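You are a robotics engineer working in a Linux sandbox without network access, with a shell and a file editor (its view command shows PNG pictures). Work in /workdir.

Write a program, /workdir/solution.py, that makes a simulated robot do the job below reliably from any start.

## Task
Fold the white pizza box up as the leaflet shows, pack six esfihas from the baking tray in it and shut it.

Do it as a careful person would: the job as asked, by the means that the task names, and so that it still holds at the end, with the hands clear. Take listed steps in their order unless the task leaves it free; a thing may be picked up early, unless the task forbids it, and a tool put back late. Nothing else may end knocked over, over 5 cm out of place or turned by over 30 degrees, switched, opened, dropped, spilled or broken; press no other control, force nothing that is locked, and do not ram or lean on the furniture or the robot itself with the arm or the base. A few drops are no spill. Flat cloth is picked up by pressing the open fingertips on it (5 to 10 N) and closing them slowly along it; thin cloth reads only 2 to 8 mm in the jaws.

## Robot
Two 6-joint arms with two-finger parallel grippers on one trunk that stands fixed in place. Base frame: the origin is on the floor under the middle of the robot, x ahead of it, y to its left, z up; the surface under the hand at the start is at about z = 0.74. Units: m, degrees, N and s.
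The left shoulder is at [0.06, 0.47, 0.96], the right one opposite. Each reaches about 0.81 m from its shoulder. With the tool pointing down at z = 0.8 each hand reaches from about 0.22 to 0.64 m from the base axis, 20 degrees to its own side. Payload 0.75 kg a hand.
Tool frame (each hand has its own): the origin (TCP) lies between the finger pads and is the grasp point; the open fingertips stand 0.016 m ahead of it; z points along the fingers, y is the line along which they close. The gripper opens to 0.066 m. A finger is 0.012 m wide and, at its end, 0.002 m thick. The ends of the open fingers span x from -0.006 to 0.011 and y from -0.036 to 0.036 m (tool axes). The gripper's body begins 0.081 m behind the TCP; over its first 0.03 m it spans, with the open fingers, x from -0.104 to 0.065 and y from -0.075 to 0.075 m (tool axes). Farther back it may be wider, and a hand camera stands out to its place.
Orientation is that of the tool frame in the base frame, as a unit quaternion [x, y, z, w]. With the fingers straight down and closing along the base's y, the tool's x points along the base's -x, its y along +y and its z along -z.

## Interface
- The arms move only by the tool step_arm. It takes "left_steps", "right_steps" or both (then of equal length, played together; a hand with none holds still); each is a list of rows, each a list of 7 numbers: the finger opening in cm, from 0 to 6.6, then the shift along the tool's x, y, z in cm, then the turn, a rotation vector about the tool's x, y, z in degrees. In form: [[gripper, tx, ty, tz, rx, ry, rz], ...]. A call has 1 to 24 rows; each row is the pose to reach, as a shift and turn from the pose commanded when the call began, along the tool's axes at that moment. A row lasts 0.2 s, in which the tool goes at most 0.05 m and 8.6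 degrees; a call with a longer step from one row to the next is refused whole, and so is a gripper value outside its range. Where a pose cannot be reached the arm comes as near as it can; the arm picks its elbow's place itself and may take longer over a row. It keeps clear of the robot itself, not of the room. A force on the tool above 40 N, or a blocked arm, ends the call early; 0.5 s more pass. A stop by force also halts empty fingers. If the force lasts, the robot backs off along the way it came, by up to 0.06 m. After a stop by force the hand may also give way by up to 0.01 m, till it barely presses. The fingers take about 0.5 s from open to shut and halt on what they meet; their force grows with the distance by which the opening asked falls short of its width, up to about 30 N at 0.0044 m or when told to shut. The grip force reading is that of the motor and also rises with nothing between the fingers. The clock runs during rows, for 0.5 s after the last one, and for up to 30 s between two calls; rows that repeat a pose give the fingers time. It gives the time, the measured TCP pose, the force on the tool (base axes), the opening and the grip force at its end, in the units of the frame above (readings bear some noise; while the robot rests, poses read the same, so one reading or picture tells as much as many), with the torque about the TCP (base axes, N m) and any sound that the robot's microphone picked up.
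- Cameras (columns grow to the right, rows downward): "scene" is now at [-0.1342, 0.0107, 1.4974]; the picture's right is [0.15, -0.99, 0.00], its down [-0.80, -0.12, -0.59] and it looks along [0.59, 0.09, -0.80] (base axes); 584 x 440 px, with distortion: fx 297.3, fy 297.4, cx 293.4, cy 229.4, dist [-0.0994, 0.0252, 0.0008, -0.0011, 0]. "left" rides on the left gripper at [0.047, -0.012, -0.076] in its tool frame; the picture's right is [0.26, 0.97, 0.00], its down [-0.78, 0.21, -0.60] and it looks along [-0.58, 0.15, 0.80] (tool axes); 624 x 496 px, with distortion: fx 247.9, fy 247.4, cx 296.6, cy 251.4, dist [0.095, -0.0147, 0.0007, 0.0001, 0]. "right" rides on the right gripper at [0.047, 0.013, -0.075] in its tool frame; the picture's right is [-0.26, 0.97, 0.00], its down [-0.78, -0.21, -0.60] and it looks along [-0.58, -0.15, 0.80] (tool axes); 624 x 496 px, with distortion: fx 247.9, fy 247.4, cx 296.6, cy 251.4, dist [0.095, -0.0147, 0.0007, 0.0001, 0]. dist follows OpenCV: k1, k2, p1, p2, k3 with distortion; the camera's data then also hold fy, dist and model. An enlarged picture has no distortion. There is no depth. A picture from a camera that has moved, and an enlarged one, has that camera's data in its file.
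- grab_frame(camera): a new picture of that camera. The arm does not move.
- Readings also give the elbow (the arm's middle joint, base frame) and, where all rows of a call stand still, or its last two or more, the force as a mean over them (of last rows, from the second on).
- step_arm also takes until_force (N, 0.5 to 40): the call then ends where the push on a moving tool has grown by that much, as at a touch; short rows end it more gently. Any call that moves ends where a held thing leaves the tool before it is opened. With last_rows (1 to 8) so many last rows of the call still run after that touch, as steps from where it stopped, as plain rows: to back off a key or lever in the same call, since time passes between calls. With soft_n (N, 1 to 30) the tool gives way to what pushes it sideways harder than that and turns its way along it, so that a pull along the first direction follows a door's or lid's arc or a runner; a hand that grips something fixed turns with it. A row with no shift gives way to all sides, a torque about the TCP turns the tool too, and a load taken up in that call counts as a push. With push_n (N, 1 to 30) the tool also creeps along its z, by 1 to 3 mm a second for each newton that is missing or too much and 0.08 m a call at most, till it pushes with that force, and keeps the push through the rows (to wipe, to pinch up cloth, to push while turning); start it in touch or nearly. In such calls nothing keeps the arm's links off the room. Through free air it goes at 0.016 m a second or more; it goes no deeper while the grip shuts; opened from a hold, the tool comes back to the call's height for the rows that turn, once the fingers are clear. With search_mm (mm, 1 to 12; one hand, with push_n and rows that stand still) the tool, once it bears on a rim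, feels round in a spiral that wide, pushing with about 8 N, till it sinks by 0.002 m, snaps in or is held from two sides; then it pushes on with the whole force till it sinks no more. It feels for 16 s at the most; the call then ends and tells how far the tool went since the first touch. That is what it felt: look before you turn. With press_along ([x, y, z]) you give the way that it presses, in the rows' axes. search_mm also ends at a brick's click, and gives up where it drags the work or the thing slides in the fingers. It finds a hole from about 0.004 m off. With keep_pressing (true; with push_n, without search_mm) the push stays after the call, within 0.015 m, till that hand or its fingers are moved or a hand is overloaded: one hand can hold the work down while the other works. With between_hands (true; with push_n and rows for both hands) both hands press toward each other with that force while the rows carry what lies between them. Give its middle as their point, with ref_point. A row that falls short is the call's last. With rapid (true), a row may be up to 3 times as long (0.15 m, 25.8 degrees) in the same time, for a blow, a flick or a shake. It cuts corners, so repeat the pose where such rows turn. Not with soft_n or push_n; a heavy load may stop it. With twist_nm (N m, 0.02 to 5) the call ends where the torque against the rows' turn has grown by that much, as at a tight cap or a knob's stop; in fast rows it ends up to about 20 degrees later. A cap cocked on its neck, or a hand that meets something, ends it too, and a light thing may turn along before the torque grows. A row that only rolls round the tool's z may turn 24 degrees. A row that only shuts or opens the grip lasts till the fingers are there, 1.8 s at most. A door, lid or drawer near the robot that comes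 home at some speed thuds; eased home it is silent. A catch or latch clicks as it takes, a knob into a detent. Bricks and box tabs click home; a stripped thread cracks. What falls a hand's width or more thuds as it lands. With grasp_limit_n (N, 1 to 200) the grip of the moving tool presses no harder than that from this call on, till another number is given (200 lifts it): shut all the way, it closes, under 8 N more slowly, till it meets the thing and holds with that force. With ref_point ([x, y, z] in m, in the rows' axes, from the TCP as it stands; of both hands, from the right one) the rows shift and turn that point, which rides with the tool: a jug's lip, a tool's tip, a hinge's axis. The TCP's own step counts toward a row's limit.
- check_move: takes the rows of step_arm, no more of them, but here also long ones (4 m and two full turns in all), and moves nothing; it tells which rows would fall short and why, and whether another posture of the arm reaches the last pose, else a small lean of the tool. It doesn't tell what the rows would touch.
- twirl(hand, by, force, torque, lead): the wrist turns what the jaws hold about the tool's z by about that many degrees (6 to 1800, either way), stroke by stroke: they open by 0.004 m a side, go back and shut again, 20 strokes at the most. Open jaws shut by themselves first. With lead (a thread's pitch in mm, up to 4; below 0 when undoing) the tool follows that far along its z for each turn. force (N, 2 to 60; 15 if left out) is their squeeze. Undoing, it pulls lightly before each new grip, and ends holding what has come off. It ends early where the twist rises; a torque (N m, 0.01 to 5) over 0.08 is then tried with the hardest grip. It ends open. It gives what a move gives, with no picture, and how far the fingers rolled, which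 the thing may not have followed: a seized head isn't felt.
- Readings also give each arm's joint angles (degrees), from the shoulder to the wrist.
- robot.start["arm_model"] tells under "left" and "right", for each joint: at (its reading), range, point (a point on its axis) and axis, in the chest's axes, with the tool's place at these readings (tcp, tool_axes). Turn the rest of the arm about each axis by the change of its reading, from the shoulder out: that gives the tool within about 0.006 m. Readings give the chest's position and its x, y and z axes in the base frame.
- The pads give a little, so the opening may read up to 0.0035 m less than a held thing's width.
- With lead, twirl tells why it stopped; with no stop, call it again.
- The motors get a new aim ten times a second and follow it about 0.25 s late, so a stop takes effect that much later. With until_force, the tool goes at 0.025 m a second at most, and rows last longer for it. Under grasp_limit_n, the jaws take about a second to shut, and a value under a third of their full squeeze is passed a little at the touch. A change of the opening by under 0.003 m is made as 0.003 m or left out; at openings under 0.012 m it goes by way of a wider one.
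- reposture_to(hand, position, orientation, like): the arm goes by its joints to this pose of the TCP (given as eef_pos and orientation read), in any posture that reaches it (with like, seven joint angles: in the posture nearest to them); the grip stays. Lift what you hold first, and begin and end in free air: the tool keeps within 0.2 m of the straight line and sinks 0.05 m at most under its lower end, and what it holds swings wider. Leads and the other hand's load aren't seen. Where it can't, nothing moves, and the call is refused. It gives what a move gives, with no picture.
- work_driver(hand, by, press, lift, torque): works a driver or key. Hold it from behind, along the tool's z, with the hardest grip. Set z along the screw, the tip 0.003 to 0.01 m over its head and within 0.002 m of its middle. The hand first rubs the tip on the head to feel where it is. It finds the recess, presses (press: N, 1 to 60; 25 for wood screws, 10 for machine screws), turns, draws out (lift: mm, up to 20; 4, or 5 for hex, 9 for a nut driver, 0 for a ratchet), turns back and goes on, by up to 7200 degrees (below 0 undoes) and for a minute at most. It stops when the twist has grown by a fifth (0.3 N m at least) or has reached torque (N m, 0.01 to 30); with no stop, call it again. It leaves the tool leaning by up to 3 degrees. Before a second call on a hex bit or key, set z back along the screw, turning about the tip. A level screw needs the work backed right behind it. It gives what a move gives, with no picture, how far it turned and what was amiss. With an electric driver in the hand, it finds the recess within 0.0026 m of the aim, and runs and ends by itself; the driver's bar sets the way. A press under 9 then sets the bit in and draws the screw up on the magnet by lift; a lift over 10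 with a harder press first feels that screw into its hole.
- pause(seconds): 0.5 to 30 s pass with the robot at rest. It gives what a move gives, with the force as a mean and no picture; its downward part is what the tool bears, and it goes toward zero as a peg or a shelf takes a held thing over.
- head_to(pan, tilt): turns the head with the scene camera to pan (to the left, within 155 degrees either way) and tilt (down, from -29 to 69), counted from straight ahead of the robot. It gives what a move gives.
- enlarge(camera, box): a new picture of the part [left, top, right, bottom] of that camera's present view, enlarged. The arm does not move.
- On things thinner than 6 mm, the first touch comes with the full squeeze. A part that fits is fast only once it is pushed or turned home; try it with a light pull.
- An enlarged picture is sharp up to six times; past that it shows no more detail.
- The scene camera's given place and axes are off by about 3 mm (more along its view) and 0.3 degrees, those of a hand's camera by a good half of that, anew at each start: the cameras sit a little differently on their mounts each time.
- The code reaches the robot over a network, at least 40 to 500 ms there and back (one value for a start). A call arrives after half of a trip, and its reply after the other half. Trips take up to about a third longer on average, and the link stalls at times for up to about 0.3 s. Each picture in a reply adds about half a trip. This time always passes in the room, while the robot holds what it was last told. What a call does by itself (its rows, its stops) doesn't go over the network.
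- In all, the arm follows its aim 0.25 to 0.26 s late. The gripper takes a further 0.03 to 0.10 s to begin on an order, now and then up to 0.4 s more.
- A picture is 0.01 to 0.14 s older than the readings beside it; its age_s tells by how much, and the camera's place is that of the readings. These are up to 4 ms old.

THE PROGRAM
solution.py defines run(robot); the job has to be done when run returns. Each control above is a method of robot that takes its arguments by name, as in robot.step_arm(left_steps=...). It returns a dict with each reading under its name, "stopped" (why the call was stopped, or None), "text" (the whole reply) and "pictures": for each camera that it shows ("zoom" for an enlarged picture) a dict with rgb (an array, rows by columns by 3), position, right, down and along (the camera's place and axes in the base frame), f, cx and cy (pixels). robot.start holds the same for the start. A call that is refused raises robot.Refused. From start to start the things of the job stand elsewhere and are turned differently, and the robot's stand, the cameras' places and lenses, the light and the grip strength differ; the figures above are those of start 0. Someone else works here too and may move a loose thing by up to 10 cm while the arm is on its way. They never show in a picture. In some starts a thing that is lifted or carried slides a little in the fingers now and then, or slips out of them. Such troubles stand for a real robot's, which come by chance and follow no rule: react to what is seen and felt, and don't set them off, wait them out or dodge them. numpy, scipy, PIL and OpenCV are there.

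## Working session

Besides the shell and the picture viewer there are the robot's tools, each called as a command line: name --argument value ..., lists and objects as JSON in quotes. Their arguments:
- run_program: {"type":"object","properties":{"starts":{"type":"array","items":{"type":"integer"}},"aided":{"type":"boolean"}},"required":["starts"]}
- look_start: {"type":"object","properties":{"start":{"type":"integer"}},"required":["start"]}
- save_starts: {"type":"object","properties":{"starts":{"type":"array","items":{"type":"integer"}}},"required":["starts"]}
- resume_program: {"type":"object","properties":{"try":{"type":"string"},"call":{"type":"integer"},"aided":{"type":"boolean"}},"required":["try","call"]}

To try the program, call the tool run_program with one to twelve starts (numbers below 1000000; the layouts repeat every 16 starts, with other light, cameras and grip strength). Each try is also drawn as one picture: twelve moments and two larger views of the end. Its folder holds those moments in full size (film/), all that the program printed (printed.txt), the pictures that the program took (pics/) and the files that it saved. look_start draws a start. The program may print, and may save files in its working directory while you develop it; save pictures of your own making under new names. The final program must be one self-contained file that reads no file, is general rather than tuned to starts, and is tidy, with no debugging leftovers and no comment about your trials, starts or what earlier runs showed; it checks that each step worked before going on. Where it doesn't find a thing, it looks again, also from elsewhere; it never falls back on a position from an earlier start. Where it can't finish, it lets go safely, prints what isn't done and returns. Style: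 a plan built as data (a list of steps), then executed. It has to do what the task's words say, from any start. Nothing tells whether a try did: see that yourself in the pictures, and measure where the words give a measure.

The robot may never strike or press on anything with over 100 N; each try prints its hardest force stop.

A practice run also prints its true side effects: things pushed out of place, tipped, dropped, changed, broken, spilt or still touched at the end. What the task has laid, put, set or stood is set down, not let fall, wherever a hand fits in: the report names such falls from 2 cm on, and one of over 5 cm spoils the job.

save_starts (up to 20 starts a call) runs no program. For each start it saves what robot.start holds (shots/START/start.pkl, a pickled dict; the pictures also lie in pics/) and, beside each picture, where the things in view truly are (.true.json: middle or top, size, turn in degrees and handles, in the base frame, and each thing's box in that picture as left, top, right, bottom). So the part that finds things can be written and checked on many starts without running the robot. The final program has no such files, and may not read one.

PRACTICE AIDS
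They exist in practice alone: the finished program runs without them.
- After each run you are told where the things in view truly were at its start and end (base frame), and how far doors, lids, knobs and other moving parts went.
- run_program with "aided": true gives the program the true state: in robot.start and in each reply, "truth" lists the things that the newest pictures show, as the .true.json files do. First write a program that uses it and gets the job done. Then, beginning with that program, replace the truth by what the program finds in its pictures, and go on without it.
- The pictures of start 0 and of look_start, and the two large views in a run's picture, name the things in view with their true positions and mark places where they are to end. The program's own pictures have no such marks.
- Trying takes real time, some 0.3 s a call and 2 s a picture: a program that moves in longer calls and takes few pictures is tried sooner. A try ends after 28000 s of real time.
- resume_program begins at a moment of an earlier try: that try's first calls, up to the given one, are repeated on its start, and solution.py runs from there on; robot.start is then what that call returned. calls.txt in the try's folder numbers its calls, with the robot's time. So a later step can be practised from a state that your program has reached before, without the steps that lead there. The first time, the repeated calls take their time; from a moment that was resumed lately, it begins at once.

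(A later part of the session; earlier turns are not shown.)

View /workdir/runs/138_start304/film.png

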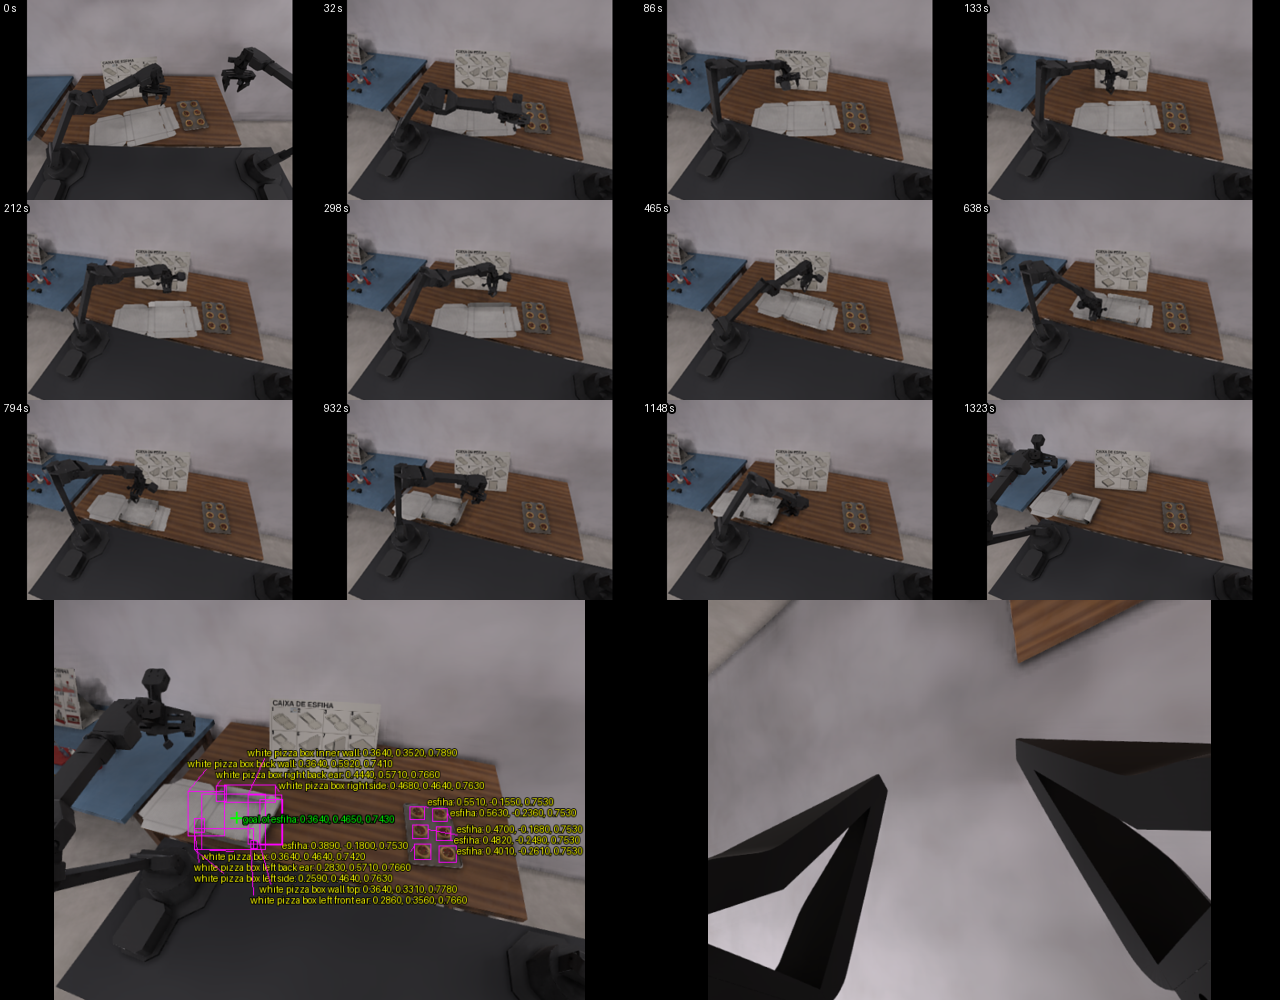

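View /workdir/runs/138_start307/film.png

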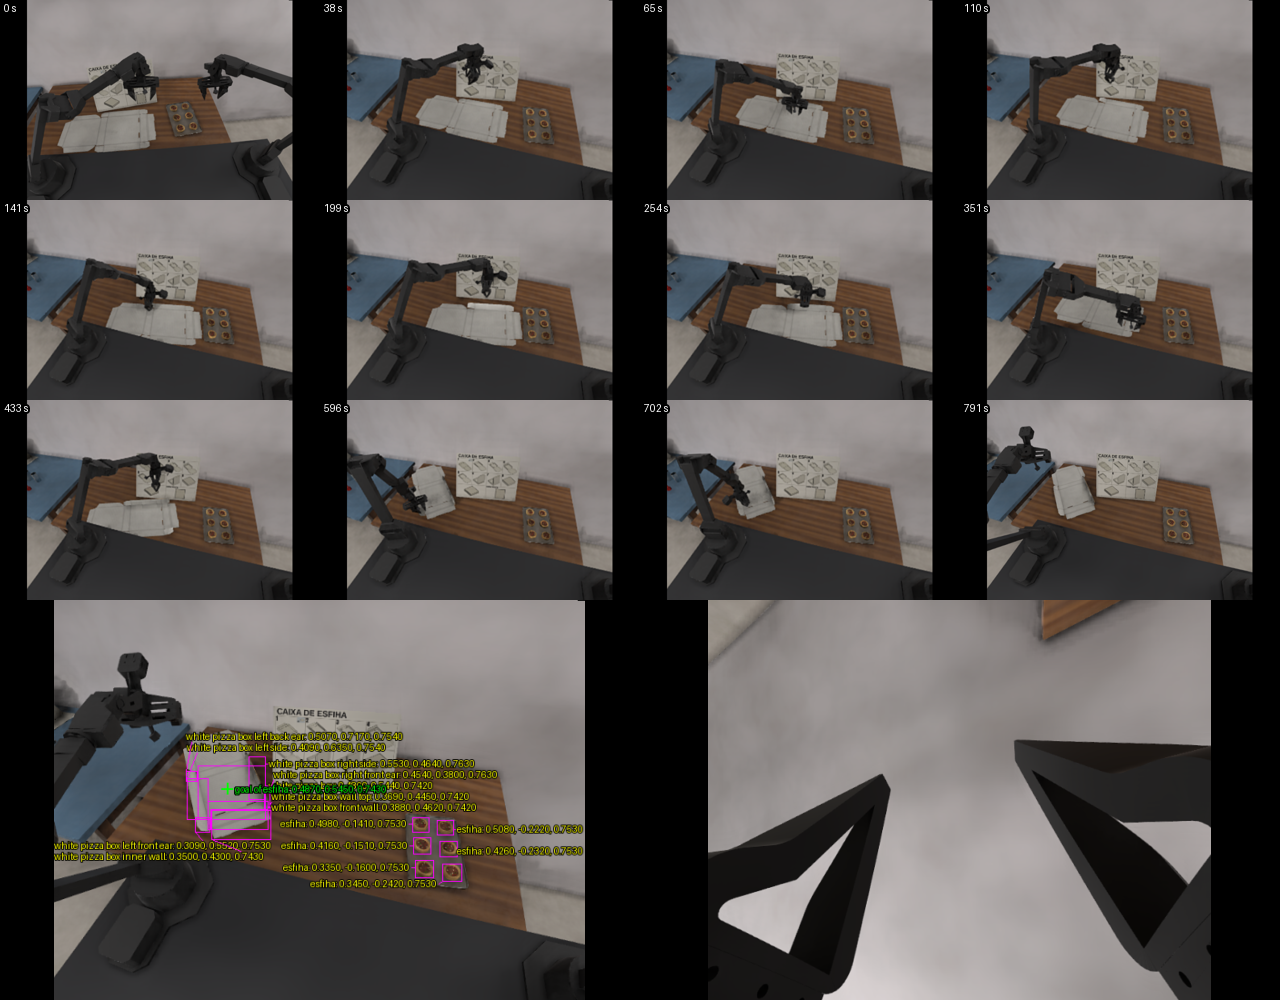

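```bash
cd /workdir/src; cat g_fold.py
```

```text
# ---------------------------------------------------------------- folding

INSIDE, OUTSIDE = -1, 1  # the finger toward the box's middle, and the one beyond the crease
RAISED = 14  # the least angle at which a finger gets a hold on a flap
SPOTS = 0, 35, -35, 70, -70  # along a side
LENGTH = {'side': SIDE, 'front ear': 54.7, 'back ear': 49.8, 'wing': WING, 'flap': 34.5}


def length_of(name):
    return next(length for part, length in LENGTH.items() if name.endswith(part))


def ears_of(name):
    return [ear for ear in NAMES if PANELS[ear].parent == name]


def sprung_back(angle):
    """Where a crease comes to rest after being bent that far."""
    return 0.6 * (angle - 13.5)


class Crease:
    """The upright plane across a crease, at one spot along it.

    In it s runs outward from the crease and z up from the table. The hand leans
    inward by a positive angle; sign tells which of its fingers is the outside one.
    """

    def __init__(self, cell, name, along, sign):
        self.cell, self.name, self.sign = cell, name, sign
        self.out = np.array([*PANELS[name].out, 0.0])
        self.spot = np.where(self.out, [*PANELS[name].hinge, 0], [along, along, 0])

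    def at(self, s, z, lean, gap, finger=0, grip=None):
        """The pose with one fingertip, or the point between the two, at (s, z)."""
        out, (cos, sin) = self.cell.box.axes @ self.out, cs(lean)
        across = out * cos + UP * sin
        point = self.cell.box.to_world(self.spot) + out * s + UP * z - finger * across * gap / 2
        return Pose(point, frame(out * sin - UP * cos, across * self.sign), gap if grip is None else grip)

    def astride(self, angle, radius, grip=0):
        """The pose with the fingers along a flap that stands at this angle."""
        return self.at(*radius * cs(angle) + (0, CARD / 2), angle - 90, grip)

    def arc(self, start, end, radius):
        return [self.astride(angle, radius) for angle in steps(start, end, 7)]

    def tip(self, finger):
        """Where a fingertip is now."""
        arm, box = self.cell.left, self.cell.box
        point, axes, _ = arm.pose()
        point = box.to_box(point + finger * self.sign * axes[:, 1] * arm.width / 2) - self.spot
        return point @ self.out, point[2]

    def touch(self, pose, push):
        """Come down on the table or the card, and count heights from what is felt."""
        self.spot[2] += self.cell.left.touch(pose, push)

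    def edge(self, name=None):
        """Where the underside of a flap's free edge is."""
        name, box = name or self.name, self.cell.box
        panel, index = PANELS[name], NAMES.index(name)
        reach = INNER if name == 'inner wall' else length_of(name)
        point = np.where(self.out, [*panel.hinge, 0], [*self.spot[:2], 0]) + self.out * reach
        R, t = box.frames()[:2]
        point = box.to_box(R[index] @ point + t[index]) - self.spot
        return np.array([point @ self.out, point[2]])

    def fork(self, edge, lean, depth):
        """Poses that bring the outside finger under a raised edge and the other over it, and how deep."""
        cos, sin = cs(-lean)
        depth = min(depth, (edge[1] - 2) / cos)
        s, z = edge - depth * np.array([sin, cos])
        gap = np.clip((edge[1] - z + 11) / sin, 28, 62)
        way = (edge[0] + 16, edge[1] + 40), (edge[0] + 14, z + 6), (edge[0] + 4, z), (s, z)
        return [self.at(*point, lean, gap, OUTSIDE) for point in way], depth


def creases(cell, name, spots):
    return [Crease(cell, name, along, sign) for along in spots for sign in (1, -1)]


def ear_creases(cell, ear):
    return creases(cell, ear, [PANELS[ear].hinge[0]])


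def slide_in(arm, way):
    """Follow the poses of a fork, slowly where it is close."""
    arm.path(way[1:2])
    arm.settle()
    arm.path(way[2:], step=6)


def pry_poses(crease, edge, top):
    return ([crease.at(edge + 7, z, -7, OPEN, OUTSIDE) for z in (60, 0)]
            + [crease.at(edge - OPEN, 3, lean, 58, INSIDE) for lean in steps(0, top, 8)])


def pry(cell, options, outcome, edge, press, squeeze, leans, bump=0, short=9, movable=True):
    """Lift a lying flap: squeeze its edge toward a fingertip pressed on the card behind it, and lean inward."""
    arm = cell.left
    crease = cell.begin(options, lambda c: pry_poses(c, edge, leans[-1]), [outcome], movable)
    arm.path([crease.at(edge + 7, 20, -7, OPEN, OUTSIDE)])
    crease.touch(crease.at(edge + 7, 0, -7, OPEN, OUTSIDE), 1)
    arm.path([crease.at(edge - bump, 0, -7, OPEN, OUTSIDE)], 2, step=4)
    arm.path([crease.at(crease.tip(OUTSIDE)[0], 0, -1.5, OPEN, OUTSIDE)], press)
    anchor = crease.tip(INSIDE)[0]
    arm.fingers(OPEN - short - 3, grasp_limit_n=squeeze)
    for lean in leans:
        press = arm.press_on([crease.at(anchor, 3, lean, arm.width - 1, INSIDE, arm.width - short)], press, swing=4)
        if arm.read('gripper_force') < 1:
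            break
    anchor, gap = crease.tip(INSIDE)[0], arm.width
    arm.goal = crease.at(anchor, 3, lean, gap, INSIDE)
    arm.path([arm.goal, crease.at(anchor, 3, lean - 10, min(OPEN, gap + 15), INSIDE)], 5, grasp_limit_n=200)
    arm.path([crease.at(anchor - 2, 12, lean - 15, OPEN, INSIDE), crease.at(anchor - 2, 60, lean / 3, OPEN, INSIDE)])


def lift_ear(cell, ear, **options):
    edge = length_of(ear) * cs(cell.box[ear])[0]
    pry(cell, ear_creases(cell, ear), {ear: 22}, edge, 16, 4, (18, 34), bump=3, **options)


def lever_side(cell, side):
    """Start a side's crease: raise one of its ears, then pry by that ear's edge."""
    ears = {-138: side.replace('side', 'front ear'), 135: side.replace('side', 'back ear')}
    first = bool(max(cell.box['near side'], cell.box['far side']) < 60)

    def room_at(spot, places):
        # Until one side stands the box is hard to move, so the place must also suit the next moves.
        pairs = zip(creases(cell, side, [spot]), creases(cell, side, [spot / 2]))
        return cell.room_for([pry_poses(crease, 40, 36) + first * ([later.astride(70, 70, 40)] + later.arc(65, 140, 7))
                              for crease, later in pairs], places)

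    def effort(spot):
        here, ear = room_at(spot, cell.here())[0], ears[spot]
        lifting = cell.room_for([pry_poses(c, length_of(ear), 34) for c in ear_creases(cell, ear)], cell.here())[0]
        moving = 0 if here > 1 else 2 - min(1, room_at(spot, cell.free_places()).max())
        return moving + (cell.box[ear] <= RAISED) * (1 + 1.5 * (lifting < 1))

    spot = min(ears, key=effort)
    if cell.box[ears[spot]] <= RAISED:
        return lift_ear(cell, ears[spot])
    cell.require(lambda places: room_at(spot, places))
    pry(cell, creases(cell, side, [spot]), {side: 20}, 40, 20, 12, (12, 24, 36), bump=1, movable=False)


def pry_side(cell, side):
    edge = cs(cell.box[side]) @ (SIDE, CARD / 2)
    pry(cell, creases(cell, side, SPOTS), {side: 40}, edge, 20, 10, (12, 24, 36, 46), short=7)


def release(arm, crease, start, angle, radius):
    """Bring a pinched flap back to where it will stay, open and draw out."""
    arm.path(crease.arc(start, angle, radius), 3, swing=8)
    arm.path([crease.astride(angle, radius, 16)])
    arm.path([crease.astride(angle, 65, 16)])


def bite_side(cell, side):
    """Take a half raised side between the fingers and turn it well past upright."""
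    arm, (cos, sin) = cell.left, cs(cell.box[side])
    inner = np.array([8 * cos - 1.5 * sin, 1.5 + 8 * sin + 1.5 * cos])
    edge = np.array([SIDE * cos + 1.5 * sin, 1.5 + SIDE * sin - 1.5 * cos])
    across, back = cs(-20), cs(70)
    gap, depth = (edge - inner) @ across, (edge - inner) @ back
    middle = inner + across * gap / 2

    def entry(crease):
        return [crease.at(*middle + back * rise, -20, gap + slack)
                for rise, slack in ((depth + 30, 18), (depth + 8, 18), (5, 12), (2, 0))]

    outcome = {side: 70, **{ear: cell.box[ear] / 3 for ear in ears_of(side)}}
    crease = cell.begin(creases(cell, side, SPOTS), lambda c: entry(c) + c.arc(70, 140, 7), [outcome])
    slide_in(arm, entry(crease))
    arm.path([crease.astride(70, SIDE - depth)], 5, step=3)
    arm.path(crease.arc(70, 130, 7), 8, swing=8)
    arm.path([crease.astride(138, 7)], 6, swing=2)
    release(arm, crease, 138, 78, 7)


def draw_over(cell, name, spots, anchor, top):
    """Bend a standing flap almost flat: one fingertip stands on the card inside, the other draws the flap over."""
    arm, start, length = cell.left, cell.box[name], length_of(name)
    foot, reach, leans, gaps = np.array([-anchor, 3.0]), length - 12, [], []
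    for angle in np.r_[start, steps(start, top, 6)]:
        along = cs(angle)
        root = 1.5 * along[::-1] * [1, -1] + (0, 1.5) - foot
        if angle <= 135:
            lean = min(45, 0.95 * (angle - start))
            gap = (root + length * along) @ cs(lean)
            reach = min(length - 10, (gap * cs(lean) - root) @ along)
        else:
            lean, gap = min(45, bearing(root + reach * along)), np.linalg.norm(root + reach * along)
            reach -= 0.8
        leans.append(lean)
        gaps.append(min(OPEN, gap))

    def stroke(crease):
        return [crease.at(*foot, lean, gap, INSIDE, gap - 4) for lean, gap in zip(leans, gaps)]

    outcome = {name: sprung_back(top - 6), **{ear: -3 for ear in ears_of(name)}}
    crease = cell.begin(creases(cell, name, spots), lambda c: [c.at(-anchor, 75, 0, OPEN, INSIDE)] + stroke(c),
                        [outcome])
    arm.path([crease.at(-anchor, 15, 0, OPEN, INSIDE)])
    crease.touch(crease.at(*foot, 0, OPEN, INSIDE), 2)
    arm.path([crease.at(*foot, 0, OPEN, INSIDE)], 18)
    # Where the hand turns from rising to sinking, the joints' friction adds to the push, so that is eased there.
    for part, push in ((slice(6), 18), (slice(6, 9), 10), (slice(9, None), 18)):
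        push = arm.press_on(stroke(crease)[part], push, swing=8)
    s, gaps = crease.tip(INSIDE)[0], np.linspace(arm.width + 4, OPEN, 8)
    arm.path([crease.at(s, 3, lean, gap, INSIDE) for lean, gap in zip((30, 35, 35, 30, 22, 14, 6, 0), gaps)],
             0.6 * push, swing=8)
    arm.path([crease.at(s + 4, 15, 0, OPEN, INSIDE), crease.at(s + 4, 60, 0, OPEN, INSIDE)])


def roll_ear(cell, ear, top, radius, height, rest):
    """Pinch an ear of a standing side from above and roll it inward."""
    arm, panel, start = cell.left, PANELS[ear], cell.box[ear]
    across = np.array([np.sign(panel.hinge[0]), 0, 0])

    def at(crease, angle, height, grip):
        box, (cos, sin) = cell.box, cs(min(87, max(80, cell.box[panel.parent]) + angle / 4))
        upright, inward = across * cos + UP * sin, UP * cos - across * sin
        cos, sin = cs(angle)
        point = across * SIDE_U + crease.out * EAR_V + upright * height + (crease.out * cos + inward * sin) * radius
        return Pose(box.to_world(point + UP * CARD / 2),
                    box.axes @ frame(-upright, (inward * cos - crease.out * sin) * crease.sign), grip)

    def arc(crease, first, last):
        return [at(crease, angle, height, 0) for angle in steps(first, last, 10)]

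    crease = cell.begin(creases(cell, ear, [across[0] * 80]), lambda c: [at(c, start, 70, 32)] + arc(c, start, top),
                        [{ear: sprung_back(top - 6)}])
    arm.path([at(crease, start, height, 32)])
    arm.fingers(0)
    arm.path(arc(crease, start, top), 10, swing=8)
    arm.path(arc(crease, top, rest), 5, swing=8)
    arm.path([at(crease, rest, height, 16)])
    arm.path([at(crease, rest, 68, 16)])


def rock(cell, wall, top):
    """Start a lying wall's crease: pinch a folded ear and rock the box up on that wall."""
    arm = cell.left

    def at(crease, angle, grip=0, height=11):
        cos, sin = cs(angle)
        return crease.at(height * sin - 3.5 * cos, 1.5 + height * cos + 3.5 * sin, -angle, grip)

    def arc(crease, start, end):
        return [at(crease, angle) for angle in steps(start, end, 8)]

    crease = cell.begin(creases(cell, wall, (-76, 76)), lambda c: [c.at(0, 72, 0, 30)] + arc(c, 0, top),
                        [{wall: sprung_back(top - 10)}], rises=True)
    arm.path([crease.at(0, 17, 0, 30)])
    arm.path([at(crease, 0, 0, 15)])
    arm.path([at(crease, 0)], 8)
    arm.path(arc(crease, 0, top), 8)
    arm.path(arc(crease, top, 0), 3)
    arm.path([at(crease, 0, 20, 14)])
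    arm.path([crease.at(0, 75, 0, 20)])


def bend_tab(cell, name, spots, top, rest):
    """Fork a flap of the hovering lid, pinch it and turn it up."""
    arm = cell.left

    def poses(crease):
        way, depth = crease.fork(crease.edge(), -36, 26)
        return way + crease.arc(54, top, length_of(name) - depth)

    crease = cell.begin(creases(cell, name, spots), poses, [{name: sprung_back(top - 5)}])
    way, depth = crease.fork(crease.edge(), -36, 26)
    radius = length_of(name) - depth
    slide_in(arm, way)
    arm.path([crease.astride(54, radius)], 2, step=4)
    arm.path(crease.arc(54, top, radius), 5, swing=8)
    release(arm, crease, top, rest, radius)


# ---------------------------------------------------------------- the double front wall

STRIP = 'front wall', 'wall top', 'inner wall'


def strip_at(*angles):
    return dict(zip(STRIP, angles))


# A wall top that lies on the ears holds the sides upright.
UPRIGHT = {name: 89 for name in NAMES if name.endswith(('side', 'front ear'))}
CAUGHT, LOCKED = {**UPRIGHT, **strip_at(90, 75, 104)}, {**UPRIGHT, **strip_at(89, 89, 90)}
SPRUNG = [strip_at(50, 56, 54), strip_at(48, 50, 15), strip_at(48, 7, 47)]


def slopes(box):
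    """The angles of the strip's three panels to the table."""
    return np.cumsum([box[name] for name in STRIP])


def on_strip(crease, angles, radius, grip=0):
    """The pose with the fingers along the inner wall, that far from its crease, for these slopes of the strip."""
    point = cs(np.array(angles, float)) @ (FRONT, TOP, radius) + (0, CARD / 2)
    return crease.at(*point, angles[2] - 90, grip)


def raise_strip(cell):
    """Fork the strip's raised edge and swing the whole strip up by it."""
    arm = cell.left

    def swing(crease):
        return [on_strip(crease, (t - 28, t - 14, t), 16) for t in np.linspace(50, 105, 9)]

    crease = cell.begin(creases(cell, 'front wall', [0]), lambda c: c.fork(c.edge('inner wall'), -48, 23)[0] + swing(c),
                        [strip_at(20, 10, 10)])
    slide_in(arm, crease.fork(crease.edge('inner wall'), -48, 23)[0])
    arm.path([on_strip(crease, (20, 31, 42), 16)], step=4)
    arm.path(swing(crease), swing=8)
    arm.path([on_strip(crease, (0.8 * t - 4, 0.9 * t - 2, t), 16) for t in np.linspace(95, 42, 8)], swing=8)
    arm.path([on_strip(crease, (30, 36, 42), 16, 22)])
    arm.path([on_strip(crease, (30, 36, 42), 60, 22)])


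def raise_wall(cell):
    """Slide the fingers down the strip to the front wall and turn that past upright."""
    arm, back = cell.left, cs(42)
    deep = FRONT * cs(cell.box['front wall']) + (0, CARD / 2) - back * (FRONT - 28) + 3 * cs(-48)

    def entry(crease):
        return [crease.at(*deep + back * rise, -48, gap) for rise, gap in ((95, 30), (70, 30), (30, 22), (0, 18))]

    crease = cell.begin(creases(cell, 'front wall', [0]), lambda c: entry(c) + c.arc(42, 103, 28), [{'front wall': 49}])
    slide_in(arm, entry(crease))
    arm.path([crease.astride(42, 28)], 3, step=4)
    arm.path(crease.arc(42, 103, 28), 5, swing=8)
    arm.path(crease.arc(103, 62, 28), 2, swing=8)
    arm.path([crease.astride(62, 28, 16)])
    arm.path([crease.astride(60, 72, 18), crease.astride(60, 105, 18)])


def fold_strip(cell):
    """Fold the strip over the ears and clamp it till the tabs catch; a strip that is curled needs no rolling."""
    start = slopes(cell.box)
    if start[2] < 145:
        return roll_strip(cell, start)

    def entry(crease):
        point, axes, gap = curling(crease, start)[0]
        return [Pose(point - back * axes[:, 2] + up * UP, axes, gap + 14) for back, up in ((45, 20), (25, 2), (0, 0))]

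    crease = cell.begin(creases(cell, 'front wall', [0]),
                        lambda c: entry(c) + curling(c, start) + [c.at(-24, 4, 8, 30, INSIDE)], [CAUGHT] + SPRUNG)
    slide_in(cell.left, entry(crease))
    clamp_strip(cell, crease, start)


def rolling(crease, start, radius, end):
    """Poses that roll the pinched strip to this slope; a wall top not yet creased bends once the wall is upright."""
    wall, poses = min(92, 144 - start[2] + start[0]), []
    for share in np.linspace(0, 1, 16):
        raised, slope = min(1, share / (0.9 if radius > 0 else 0.6)), start[2] + share * (end - start[2])
        top = slope - (start[2] - start[1] + 8 * raised) * (radius > 0)
        poses.append(on_strip(crease, (start[0] + raised * (wall - start[0]), top, slope), radius))
    return poses


def pinch_and_roll(cell, start, radius, end, outcomes, later=lambda crease: []):
    arm = cell.left
    crease = cell.begin(creases(cell, 'front wall', [0]),
                        lambda c: [on_strip(c, start, 65, 36)] + rolling(c, start, radius, end) + later(c), outcomes)
    roll = rolling(crease, start, radius, end)
    arm.path([roll[0]._replace(grip=26)])
    arm.fingers(0)
    expect(arm.width > 0.8, 'the strip is not in the fingers')
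    arm.path(roll[1:10], 3, swing=8)
    arm.path(roll[10:], 7, swing=8)
    return crease


def crease_top(cell):
    """Start the wall top's crease: the pinching fingers reach past the inner wall's crease and keep that straight."""
    rest, radius = np.array([50, 80, 80]), 0.8 - TOP
    crease = pinch_and_roll(cell, slopes(cell.box), radius, 156, [strip_at(50, 28, 0)])
    cell.left.path([on_strip(crease, angles, radius) for angles in np.linspace((90, 146, 146), rest, 8)], 2, swing=8)
    cell.left.path([on_strip(crease, rest, radius, 18)])
    cell.left.path([on_strip(crease, rest, 65, 18)])


def roll_strip(cell, start):
    """Roll the inner wall over by a pinch, and get one finger to each side of the double wall."""
    arm = cell.left
    crease = pinch_and_roll(cell, start, 18, 160, [CAUGHT] + SPRUNG,
                            lambda c: [c.at(-29, 46, -25, 44, INSIDE), c.at(-24, 4, 8, 30, INSIDE)])
    # The upper finger holds the inner wall down while the other comes out from under it and takes its place.
    s, z = crease.tip(OUTSIDE)
    way = (s, z - 1, 70, 8), (0.7 * s - 7, z - 3, 62, 18), (0.3 * s - 17, 47, 48, 28), (-24, 45, 30, 32)
    arm.path([crease.at(*pose, OUTSIDE) for pose in way], 10, step=4, swing=7)
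    arm.path([crease.at(-24, 45, -24, 32, OUTSIDE)], 10, swing=7)
    expect(crease.tip(OUTSIDE)[1] < 54, 'the inner wall does not go down')
    arm.path([crease.at(-24, 45, -24, 2, OUTSIDE)], 10)
    arm.path([crease.at(-26, 46, 25, 2, INSIDE)], 8, swing=7)
    arm.path([crease.at(-26, 46, 25, gap, INSIDE) for gap in range(8, 51, 6)], 8)
    arm.path([crease.at(-26, 46, -22, 50, INSIDE)], 8, swing=7)
    clamp_strip(cell, crease, np.array([86, 174, 188]))


def curling(crease, start):
    """Poses that curl the strip on from these slopes: one fingertip on the inner wall, the other behind the wall."""
    poses = []
    for share in np.linspace(0, 1, 7):
        wall, top, inner = start + np.minimum(1, share / np.array([0.7, 0.7, 1])) * ((90, 182, 220) - start)
        pressing = cs(np.array([wall, top, inner, inner - 90])) @ (FRONT, TOP, 21, 1.5) + (0, CARD / 2)
        span = cs(np.array([wall, wall - 90])) @ (32, 2.5 + 4 * (share == 0)) + (0, CARD / 2) - pressing
        lean = max(-58, bearing(span))
        poses.append(crease.at(*pressing, lean, span @ cs(lean), INSIDE))
    return poses


def clamp_strip(cell, crease, start):
    """Push the inner wall down with a fingertip, squeeze it to the front wall and lower its tabs into their slots."""
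    arm, lean = cell.left, 12
    arm.path(curling(crease, start), 7, step=4)
    expect(arm.pose().point[2] < arm.goal.point[2] + 9, 'the inner wall does not go down')
    arm.path([crease.at(-25, 18, lean / 2, 28, INSIDE), crease.at(-23, 9, lean, 27, INSIDE, 24.5)], 7, step=4)
    if crease.tip(INSIDE)[1] > 13:
        arm.path([arm.goal], 14)
    # The leaning fingers lift the inner wall as they close, so that its tabs ride over the base.
    z = max(6, crease.tip(INSIDE)[1])
    arm.goal = crease.at(-23, z + 1, lean, 27, INSIDE)
    arm.path([crease.at(-16, z + 2, lean, 19.5, INSIDE, 15), crease.at(-8.5, z + 2, lean, 12, INSIDE, 0)], step=2)
    arm.fingers(0)
    for lift in (4, 7, 10):
        if arm.width > 15:
            arm.path([crease.at(-8.5, z + lift, lean + lift, 12, INSIDE, 0)], step=1.5, swing=2)
    if arm.width < 15:
        for squeeze in (12, 8, 5, 3):
            arm.path([crease.at(-8.5, z - 4, lean, 12, INSIDE, 0)], 3 + 0.4 * arm.read('gripper_force'),
                     grasp_limit_n=squeeze)
    arm.fingers(30)
    arm.path([crease.at(-5, z + 4, 0, OPEN)], grasp_limit_n=200)
    arm.path([arm.goal.above(85)])


def press_strip(cell):
    """Press the wall top with both fingertips until the tabs click home."""
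    arm = cell.left

    def at(crease, z):
        return Pose(cell.box.to_world((0, -101, z)), frame(-UP, cell.box.axes[:, 0] * crease.sign), 40)

    crease = cell.begin(creases(cell, 'front wall', [0]), lambda c: [at(c, 95), at(c, 44)], [CAUGHT] + SPRUNG)
    arm.path([at(crease, 57)])
    arm.settle()
    for push, z in ((3, 47), (7, 46), (13, 45)):
        arm.path([at(crease, z)], push)
    arm.path([at(crease, 99)])
    if cell.clicks >= 2:
        cell.box, cell.outcomes, cell.locked = cell.box.bent(LOCKED), [], True
```

```bash
cd /workdir; head -3 runs/138_start304/calls.txt | cut -c1-400; wc runs/138_start304/calls.txt; ls runs/138_start304
```

```text
1 1.9 s reposture_to
2 4.4 s reposture_to
3 5.9 s head_to
  679  2716 14809 runs/138_start304/calls.txt
calls.txt
film
film.png
pics
printed.txt
solution.py
```

```bash
cd /workdir/src; cat d_arm.py
```

```text
# ---------------------------------------------------------------- the arms

SHOULDER = {'left': np.array([60.0, 470, 960]), 'right': np.array([60.0, -470, 960])}
SIGNS = {'left': np.array([-1.0, 1, 1, -1, 1, -1]), 'right': np.ones(6)}
UPPER_ARM, FOREARM, HAND = np.array([59.55, 0, 300]), 300.0, 199.7
LOWEST, HIGHEST = np.array([-175, -104, 22, -175, -105, -175]), np.array([175, 63, 165, 175, 120, 175])
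STIFFNESS = np.array([43.0, 230, 220, 70, 35, 10])  # N m / rad
LIKELY_ERROR = np.array([2, 1.5, 1.5, 3, 3, 3, 8, 8, 4, 2, 2, 2, 0.3, 0.3, 0.3])
PARKED = np.array([-15.0, -40, 125, 0, 45, 0])
TIP, CAMERA, OPEN = np.array([3, 0, 13.5]), np.array([47.0, 0, -76]), 66.0
SIGHT = about(1, -14)[:, 2]  # from the camera, through the part of its picture that the fingers leave free
HULL = np.array([(x, side * y, z) for side in (1, -1) for x, y, z in (
    (0, 36, 13), (0, 75, -81), (0, 75, -111), (-104, 30, -90), (65, 22, -76), (28, 28, -200), (-28, 28, -200))]) - TIP
# Wrist postures: bent down, bent up, or with the whole arm in one upright plane.
BENT, FLIPPED, PLANAR = 1, -1, 0


class Pose(namedtuple('Pose', 'point axes grip', defaults=[None])):
    """The point between the fingertips, the tool's axes and the opening."""

    def above(self, height):
        return self._replace(point=self.point + height * UP)


def forward(side, joints):
    """TCP and tool axes, and a point and the axis of each joint."""
    angles = np.moveaxis(joints * SIGNS[side], -1, 0)
    R, point, pivots, hinges = np.eye(3), SHOULDER[side], [], []
    links = {1: UPPER_ARM, 2: UP * FOREARM, 5: UP * HAND}
    for k, axis in enumerate((2, 1, 1, 2, 1, 2)):
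        R = R @ about(axis, angles[k])
        pivots.append(point)
        hinges.append(R[..., axis] * SIGNS[side][k])
        point = point + R @ links.get(k, np.zeros(3))
    return point, R, np.stack(np.broadcast_arrays(*pivots), -2), np.stack(hinges, -2)


def bearing(v):
    return np.degrees(np.arctan2(v[..., 1], v[..., 0]))


def arccos(x):
    return np.degrees(np.arccos(np.clip(x, -1, 1)))


def inverse(side, tcp, axes, posture):
    """Joint angles for a tool pose; out of reach, those of the stretched arm."""
    wrist = tcp - axes[..., 2] * HAND - SHOULDER[side]
    waist, reach, upper = bearing(wrist), np.linalg.norm(wrist, axis=-1), np.linalg.norm(UPPER_ARM)
    slope, crook = arccos(wrist[..., 2] / reach), arccos(UPPER_ARM[2] / upper)
    shoulder = slope - crook - arccos((upper ** 2 + reach ** 2 - FOREARM ** 2) / (2 * upper * reach))
    fore = slope + arccos((FOREARM ** 2 + reach ** 2 - upper ** 2) / (2 * FOREARM * reach))
    M = about(1, -fore) @ about(2, -waist) @ axes
    if posture == PLANAR:
        hand = 0 * waist, bearing(M[..., [2, 0], 2]), bearing(M[..., 1, [1, 0]])
    else:
        hand = (bearing(posture * M[..., 2]), posture * arccos(M[..., 2, 2]),
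                bearing(posture * M[..., 2, :] * [-1, 1, 1]))
    return np.stack([waist, shoulder, fore - shoulder, *hand], -1) * SIGNS[side]


def sag_and_friction(side, joints):
    """How far each joint sags under the arm's weight, and how far it trails a move."""
    _, R, pivots, hinges = forward(side, joints)
    shoulder, elbow, wrist = pivots[[0, 2, 3]]
    load = np.zeros(6)
    for centre, mass, last in ((0.35 * shoulder + 0.65 * elbow, 0.8, 1), ((elbow + wrist) / 2, 0.95, 2),
                               (wrist + 90 * R[:, 2], 0.75, 5)):
        load += mass * 9.81e-3 * (np.cross(centre - pivots, -UP) * hinges).sum(1) * (np.arange(6) <= last)
    return (load * [0, 0.155, 0.145, 0.5, 0.8, 0],
            [0.33, 0.1, 0.43, 0.12, 0.13, 0.3] + abs(load) * [0, 0.08, 0, 0, 0.07, 0])


def stack(poses):
    return np.array([p.point for p in poses]), np.array([p.axes for p in poses])


def hull_of(points, axes):
    return points[..., None, :] + HULL @ np.swapaxes(axes, -1, -2)


class Arm:
    """One arm, commanded in true poses: it allows for its measured errors, sag, friction and softness."""

    def __init__(self, cell, side):
        self.cell, self.side = cell, side
        self.error = np.zeros(15)  # joint offsets, shoulder shift, camera shift and turn
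        self.measured, self.posture, self.drift = False, BENT, np.zeros(6)
        self.sent, self.grip, self.goal = self.joints(), self.width, self.pose()

    def read(self, name):
        return self.cell.reply[self.side + '_' + name]

    @property
    def width(self):
        return 1000 * self.read('gripper_width')

    def joints(self):
        """The joint readings, made finer by the pose reading."""
        rough = np.delete(self.read('joint angles'), 2)
        fine = inverse(self.side, 1000 * np.array(self.read('eef_pos')),
                       Rotation.from_quat(self.read('orientation')).as_matrix(), BENT if rough[4] >= 0 else FLIPPED)
        return fine if abs(fine - rough).max() < 0.5 else rough

    def pose(self, joints=None):
        tcp, axes = forward(self.side, (self.joints() if joints is None else joints) + self.error[:6])[:2]
        return Pose(tcp + axes @ TIP + self.error[6:9], axes)

    def solve(self, points, axes, posture):
        points = points - self.error[6:9]
        if posture == PLANAR:
            aimed = about(2, bearing(points - SHOULDER[self.side])) @ about(1, arccos(axes[..., 2, 2]))
            axes = aimed @ about(2, bearing((np.swapaxes(aimed, -1, -2) @ axes)[..., 1, [1, 0]]))
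        return inverse(self.side, points - axes @ TIP, axes, posture) - self.error[:6]

    def azimuth(self, point):
        return bearing(point - self.error[6:9] - SHOULDER[self.side])

    def margin(self, points, axes, posture):
        """The least room along a path: degrees to the joints' limits, millimetres to things around."""
        joints = np.unwrap(self.solve(points, axes, posture), period=360, axis=-2)
        room = np.minimum(joints - LOWEST, HIGHEST - joints).min(-1)
        if posture != PLANAR:
            room = np.minimum(room, abs(joints[..., 4]) - 12)
        return np.minimum(room, self.clearance(points, axes)).min(-1)

    def clearance(self, points, axes):
        """The hand's room from the robot's own platform and shoulder, and from the things around."""
        hull = hull_of(points, axes)
        x, y, z = np.moveaxis(hull - self.error[6:9] - SHOULDER[self.side], -1, 0)
        robot = np.minimum(np.maximum(x - 128, z + 65), np.hypot(x, y) - 115)
        return np.minimum(robot, self.cell.room.for_hand(hull)).min(-1)

    def resync(self):
        """After a stop the command is the pose that the arm had then; it has sagged from there since."""
        self.sent = self.joints() - 0.8 * sag_and_friction(self.side, self.joints())[0]

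    def send(self, aims, grips, **options):
        """Play joint aims and openings as rows."""
        rows, joints, grip = [], self.sent, self.grip
        for aim, opening in zip(aims, grips):
            (p0, R0), (p1, R1) = forward(self.side, joints)[:2], forward(self.side, aim)[:2]
            count = int(max(np.linalg.norm(p1 - p0) / 44, np.linalg.norm(turn_of(R0.T @ R1)) / 8)) + 1
            rows += [[joints + (aim - joints) * k / count, grip + (opening - grip) * k / count]
                     for k in range(1, count + 1)]
            joints, grip = aim, opening
        # The gripper makes no change under 3 mm, so small ones are gathered.
        grip, last, way = self.grip, 0, 0
        for index, row in enumerate(rows):
            if abs(row[1] - grip) > 3.05:
                grip, last, way = row[1], index, np.sign(row[1] - grip)
            row[1] = grip
        if (grips[-1] - grip) * way > 0:
            for row in rows[last:]:
                row[1] = grips[-1]
        while rows:
            p0, R0 = forward(self.side, self.sent)[:2]
            played = []
            for joints, grip in rows[:24]:
                p, R = forward(self.side, joints)[:2]
                played.append(np.r_[np.clip(grip, 0, OPEN) / 10, (p - p0) @ R0 / 10, turn_of(R0.T @ R)].tolist())
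            reply = self.cell.call('step_arm', **{self.side + '_steps': played}, **options)
            stop = reply['stopped'] or ('out of reach' if 'out of reach' in reply['text'] else '')
            count = int(re.search(r'row (\d+)', stop + ' row 24').group(1))
            self.sent, self.grip = rows[:count][-1]
            rows = rows[count:] or rows[-1:] * bool(stop)
            if stop:
                for arm in (self.cell.left, self.cell.right) if reply['stopped'] else [self]:
                    arm.resync()
                if 'left the tool' in stop:
                    return self.send(*zip(*rows), **options)
                self.goal = self.pose()
                raise Retry(stop)

    def path(self, poses, push=0.0, step=12, swing=5, **options):
        """Follow poses in straight lines, pushing down (or along a vector) with that many newtons."""
        force = -UP * push if np.isscalar(push) else push
        point, axes, grip = self.goal.point, self.goal.axes, self.grip
        targets, grips = [], [grip]
        for pose in poses:
            spin, opening = turn_of(axes.T @ pose.axes), grip if pose.grip is None else pose.grip
            count = int(max(np.linalg.norm(pose.point - point) / step, np.linalg.norm(spin) / swing, 1e-3) + 0.999)
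            for t in np.arange(1, count + 1) / count:
                targets.append(self.solve(point + (pose.point - point) * t, axes @ turn(spin * t), self.posture))
                grips.append(grip + (opening - grip) * t)
            point, axes, grip = pose.point, pose.axes, opening
        before, aims = self.joints(), []
        if abs(np.diff([before] + targets, axis=0)).max() > 60 or min(q[2] for q in targets) < 14:
            raise Retry('out of reach')
        for target in targets:
            sag, friction = sag_and_friction(self.side, target)
            tcp, R, pivots, hinges = forward(self.side, target)
            give = np.degrees(np.cross(tcp + R @ TIP - pivots, force) * hinges).sum(1) / 1000 / STIFFNESS
            self.drift = np.clip(self.drift + 2 * np.clip((target - before) / 0.08, -1, 1), -1, 1)
            if not aims:
                aims.append(before - sag + 0.8 * friction * self.drift + give)
            aims.append(target - sag + friction * self.drift + give)
            before = target
        self.goal = Pose(point, axes)
        self.send(aims, grips, **options)

    def move(self, point, push=0.0, **options):
        self.path([Pose(point, self.goal.axes)], push, **options)

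    def press_on(self, poses, push, **options):
        """Follow poses with a firm push, eased where the force comes near a stop; returns the push that is left."""
        for first in range(0, len(poses), 3):
            push -= np.clip(np.linalg.norm(self.read('force')) - 25, 0, push / 2)
            self.path(poses[first:first + 3], push, **options)
        return push

    def bear(self, push):
        """Press from where the hand stands, with no joint about to slip either way."""
        self.goal, self.drift = self.pose(), np.zeros(6)
        self.path([self.goal], push)

    def fingers(self, opening, **options):
        self.send([self.sent], [opening], **options)

    def settle(self):
        """Take up what is left between the hand and its goal."""
        for _ in range(3):
            if np.linalg.norm(self.pose().point - self.goal.point) < 1:
                return
            target = self.solve(self.goal.point, self.goal.axes, self.posture)
            miss, (sag, friction) = target - self.joints(), sag_and_friction(self.side, target)
            way = np.sign(miss) * (abs(miss) > 0.05)
            aim = np.where(way * self.drift > 0.9, self.sent + miss, target - sag + friction * way)
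            self.drift = np.where(way == 0, self.drift, way)
            self.send([np.where(way == 0, self.sent, aim)], [self.grip])

    def touch(self, pose, push):
        """Come down on a surface; returns how much higher it lies than the pose."""
        self.path([pose.above(8)])
        self.settle()
        self.move(pose.point - 4 * UP, push, step=4)
        higher = self.pose().point[2] - pose.point[2] - 1
        self.goal = Pose(pose.point + higher * UP, pose.axes)
        return higher

    def raised(self, joints, height):
        """These joints with the shoulder swung back until the hand is above that height."""
        tries = joints - np.outer(np.arange(0, 60, 1.5), [0, 1, 0, 0, 0, 0])
        lowest = hull_of(*self.pose(tries)[:2])[..., 2].min(-1)
        return tries[np.minimum(lowest, TABLE + height).argmax()]

    def swing_to(self, joints, grip=None):
        """Go by the joints through free air, as near as the arm can come."""
        self.goal, self.drift = self.pose(joints), np.zeros(6)
        if abs(joints - self.joints()).max() > 1.5 or grip is not None and abs(grip - self.grip) > 3:
            try:
                self.send([joints - sag_and_friction(self.side, joints)[0]], [self.grip if grip is None else grip],
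                          grasp_limit_n=200)
            except Retry as stop:
                if str(stop) != 'out of reach':
                    raise

    def reposture(self, start, end, depth=0):
        aim = end - sag_and_friction(self.side, end)[0]
        tcp, axes = forward(self.side, aim)[:2]
        try:
            reply = self.cell.call('reposture_to', hand=self.side, position=(tcp / 1000).tolist(),
                                   orientation=Rotation.from_matrix(axes).as_quat().tolist(),
                                   like=np.insert(aim, 2, 0).tolist())
        except Retry:
            if depth > 2:
                raise
            self.reposture(start, (start + end) / 2, depth + 1)
            return self.reposture((start + end) / 2, end, depth + 1)
        self.sent = aim
        if reply['stopped']:
            self.resync()
            raise Retry(reply['stopped'])

    def travel(self, target, grip=None):
        """Open the fingers, rise clear of everything, cross over and come down on these joint angles."""
        if self.grip < OPEN - 4:
            self.fingers(OPEN)
        ceiling = self.cell.ceiling()
        for height in ceiling + np.array([40, 110, 190, 270]):
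            start, end = self.raised(self.joints(), height), self.raised(target, height)
            points, axes = self.pose(np.linspace(start, end, 40))[:2]
            if hull_of(points, axes)[..., 2].min() > TABLE + ceiling + 15 and self.clearance(points, axes).min() > 0:
                break
        self.swing_to(start)
        self.reposture(start, end)
        self.swing_to(target, grip)

    def go(self, pose, posture):
        self.posture = posture
        self.travel(self.solve(pose.point, pose.axes, posture), pose.grip)

    def park(self):
        if abs(self.joints() - PARKED).max() > 5:
            self.travel(PARKED, OPEN)

    def let_go(self):
        """Open the fingers till nothing presses on them, and draw them out."""
        self.goal = self.pose()
        if self.goal.point[2] < TABLE + 80:
            for opening in steps(min(self.width, OPEN - 1), OPEN, 16):
                self.fingers(opening)
                if self.read('gripper_force') < 1:
                    break
            self.move(self.goal.point + 10 * UP - 45 * self.goal.axes[:, 2], grasp_limit_n=200)

    def view(self):
        joints, picture = self.joints(), self.cell.robot.grab_frame(camera=self.side)['pictures'][self.side]
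        view = View(picture, self.cell.room, 1.5, lambda *stated: self.camera(joints, stated, self.error))
        view.joints = joints
        return view

    def camera(self, joints, stated, error):
        """Where a camera that is stated to be there truly is, if the arm has these errors."""
        (p0, R0), (p1, R1) = (forward(self.side, joints + k * error[:6])[:2] for k in (0, 1))
        return (p1 + error[6:9] + R1 @ ((stated[0] - p0) @ R0 + error[9:12]),
                R1 @ turn(error[12:]) @ R0.T @ stated[1])

    def viewpoints(self, target, distance, tilts):
        """Poses and postures that have the target in sight."""
        lowest = TABLE + self.cell.ceiling()
        for azimuth, tilt, posture in product(range(0, 360, 30), tilts, (BENT, FLIPPED)):
            axes = about(2, azimuth) @ about(1, 180 - tilt)
            point = target + axes @ (TIP - CAMERA - distance * SIGHT)
            if (point[2] > lowest and self.clearance(point, axes) > 20
                    and self.margin(point[None], axes[None], posture) > 3):
                yield Pose(point, axes, OPEN), posture

    def fit(self, views, touched=None):
        """Fit the arm's errors to aligned pictures and to its joints on touching the card; returns their misses."""
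        def misses(error):
            cameras = [self.camera(view.joints, view.stated, error) for view in views]
            return np.array([view.firmness @ np.r_[eye - view.eye, turn_of(axes @ view.axes.T)]
                             for view, (eye, axes) in zip(views, cameras)])

        def residuals(error):
            self.error = error
            height = 0 if touched is None else self.pose(touched).point[2] - TABLE - CARD - 1
            return np.r_[misses(error).ravel(), error / LIKELY_ERROR, height / 0.5]

        self.error = least_squares(residuals, self.error, x_scale=LIKELY_ERROR, ftol=1e-4).x
        return np.linalg.norm(misses(self.error), axis=1)
```

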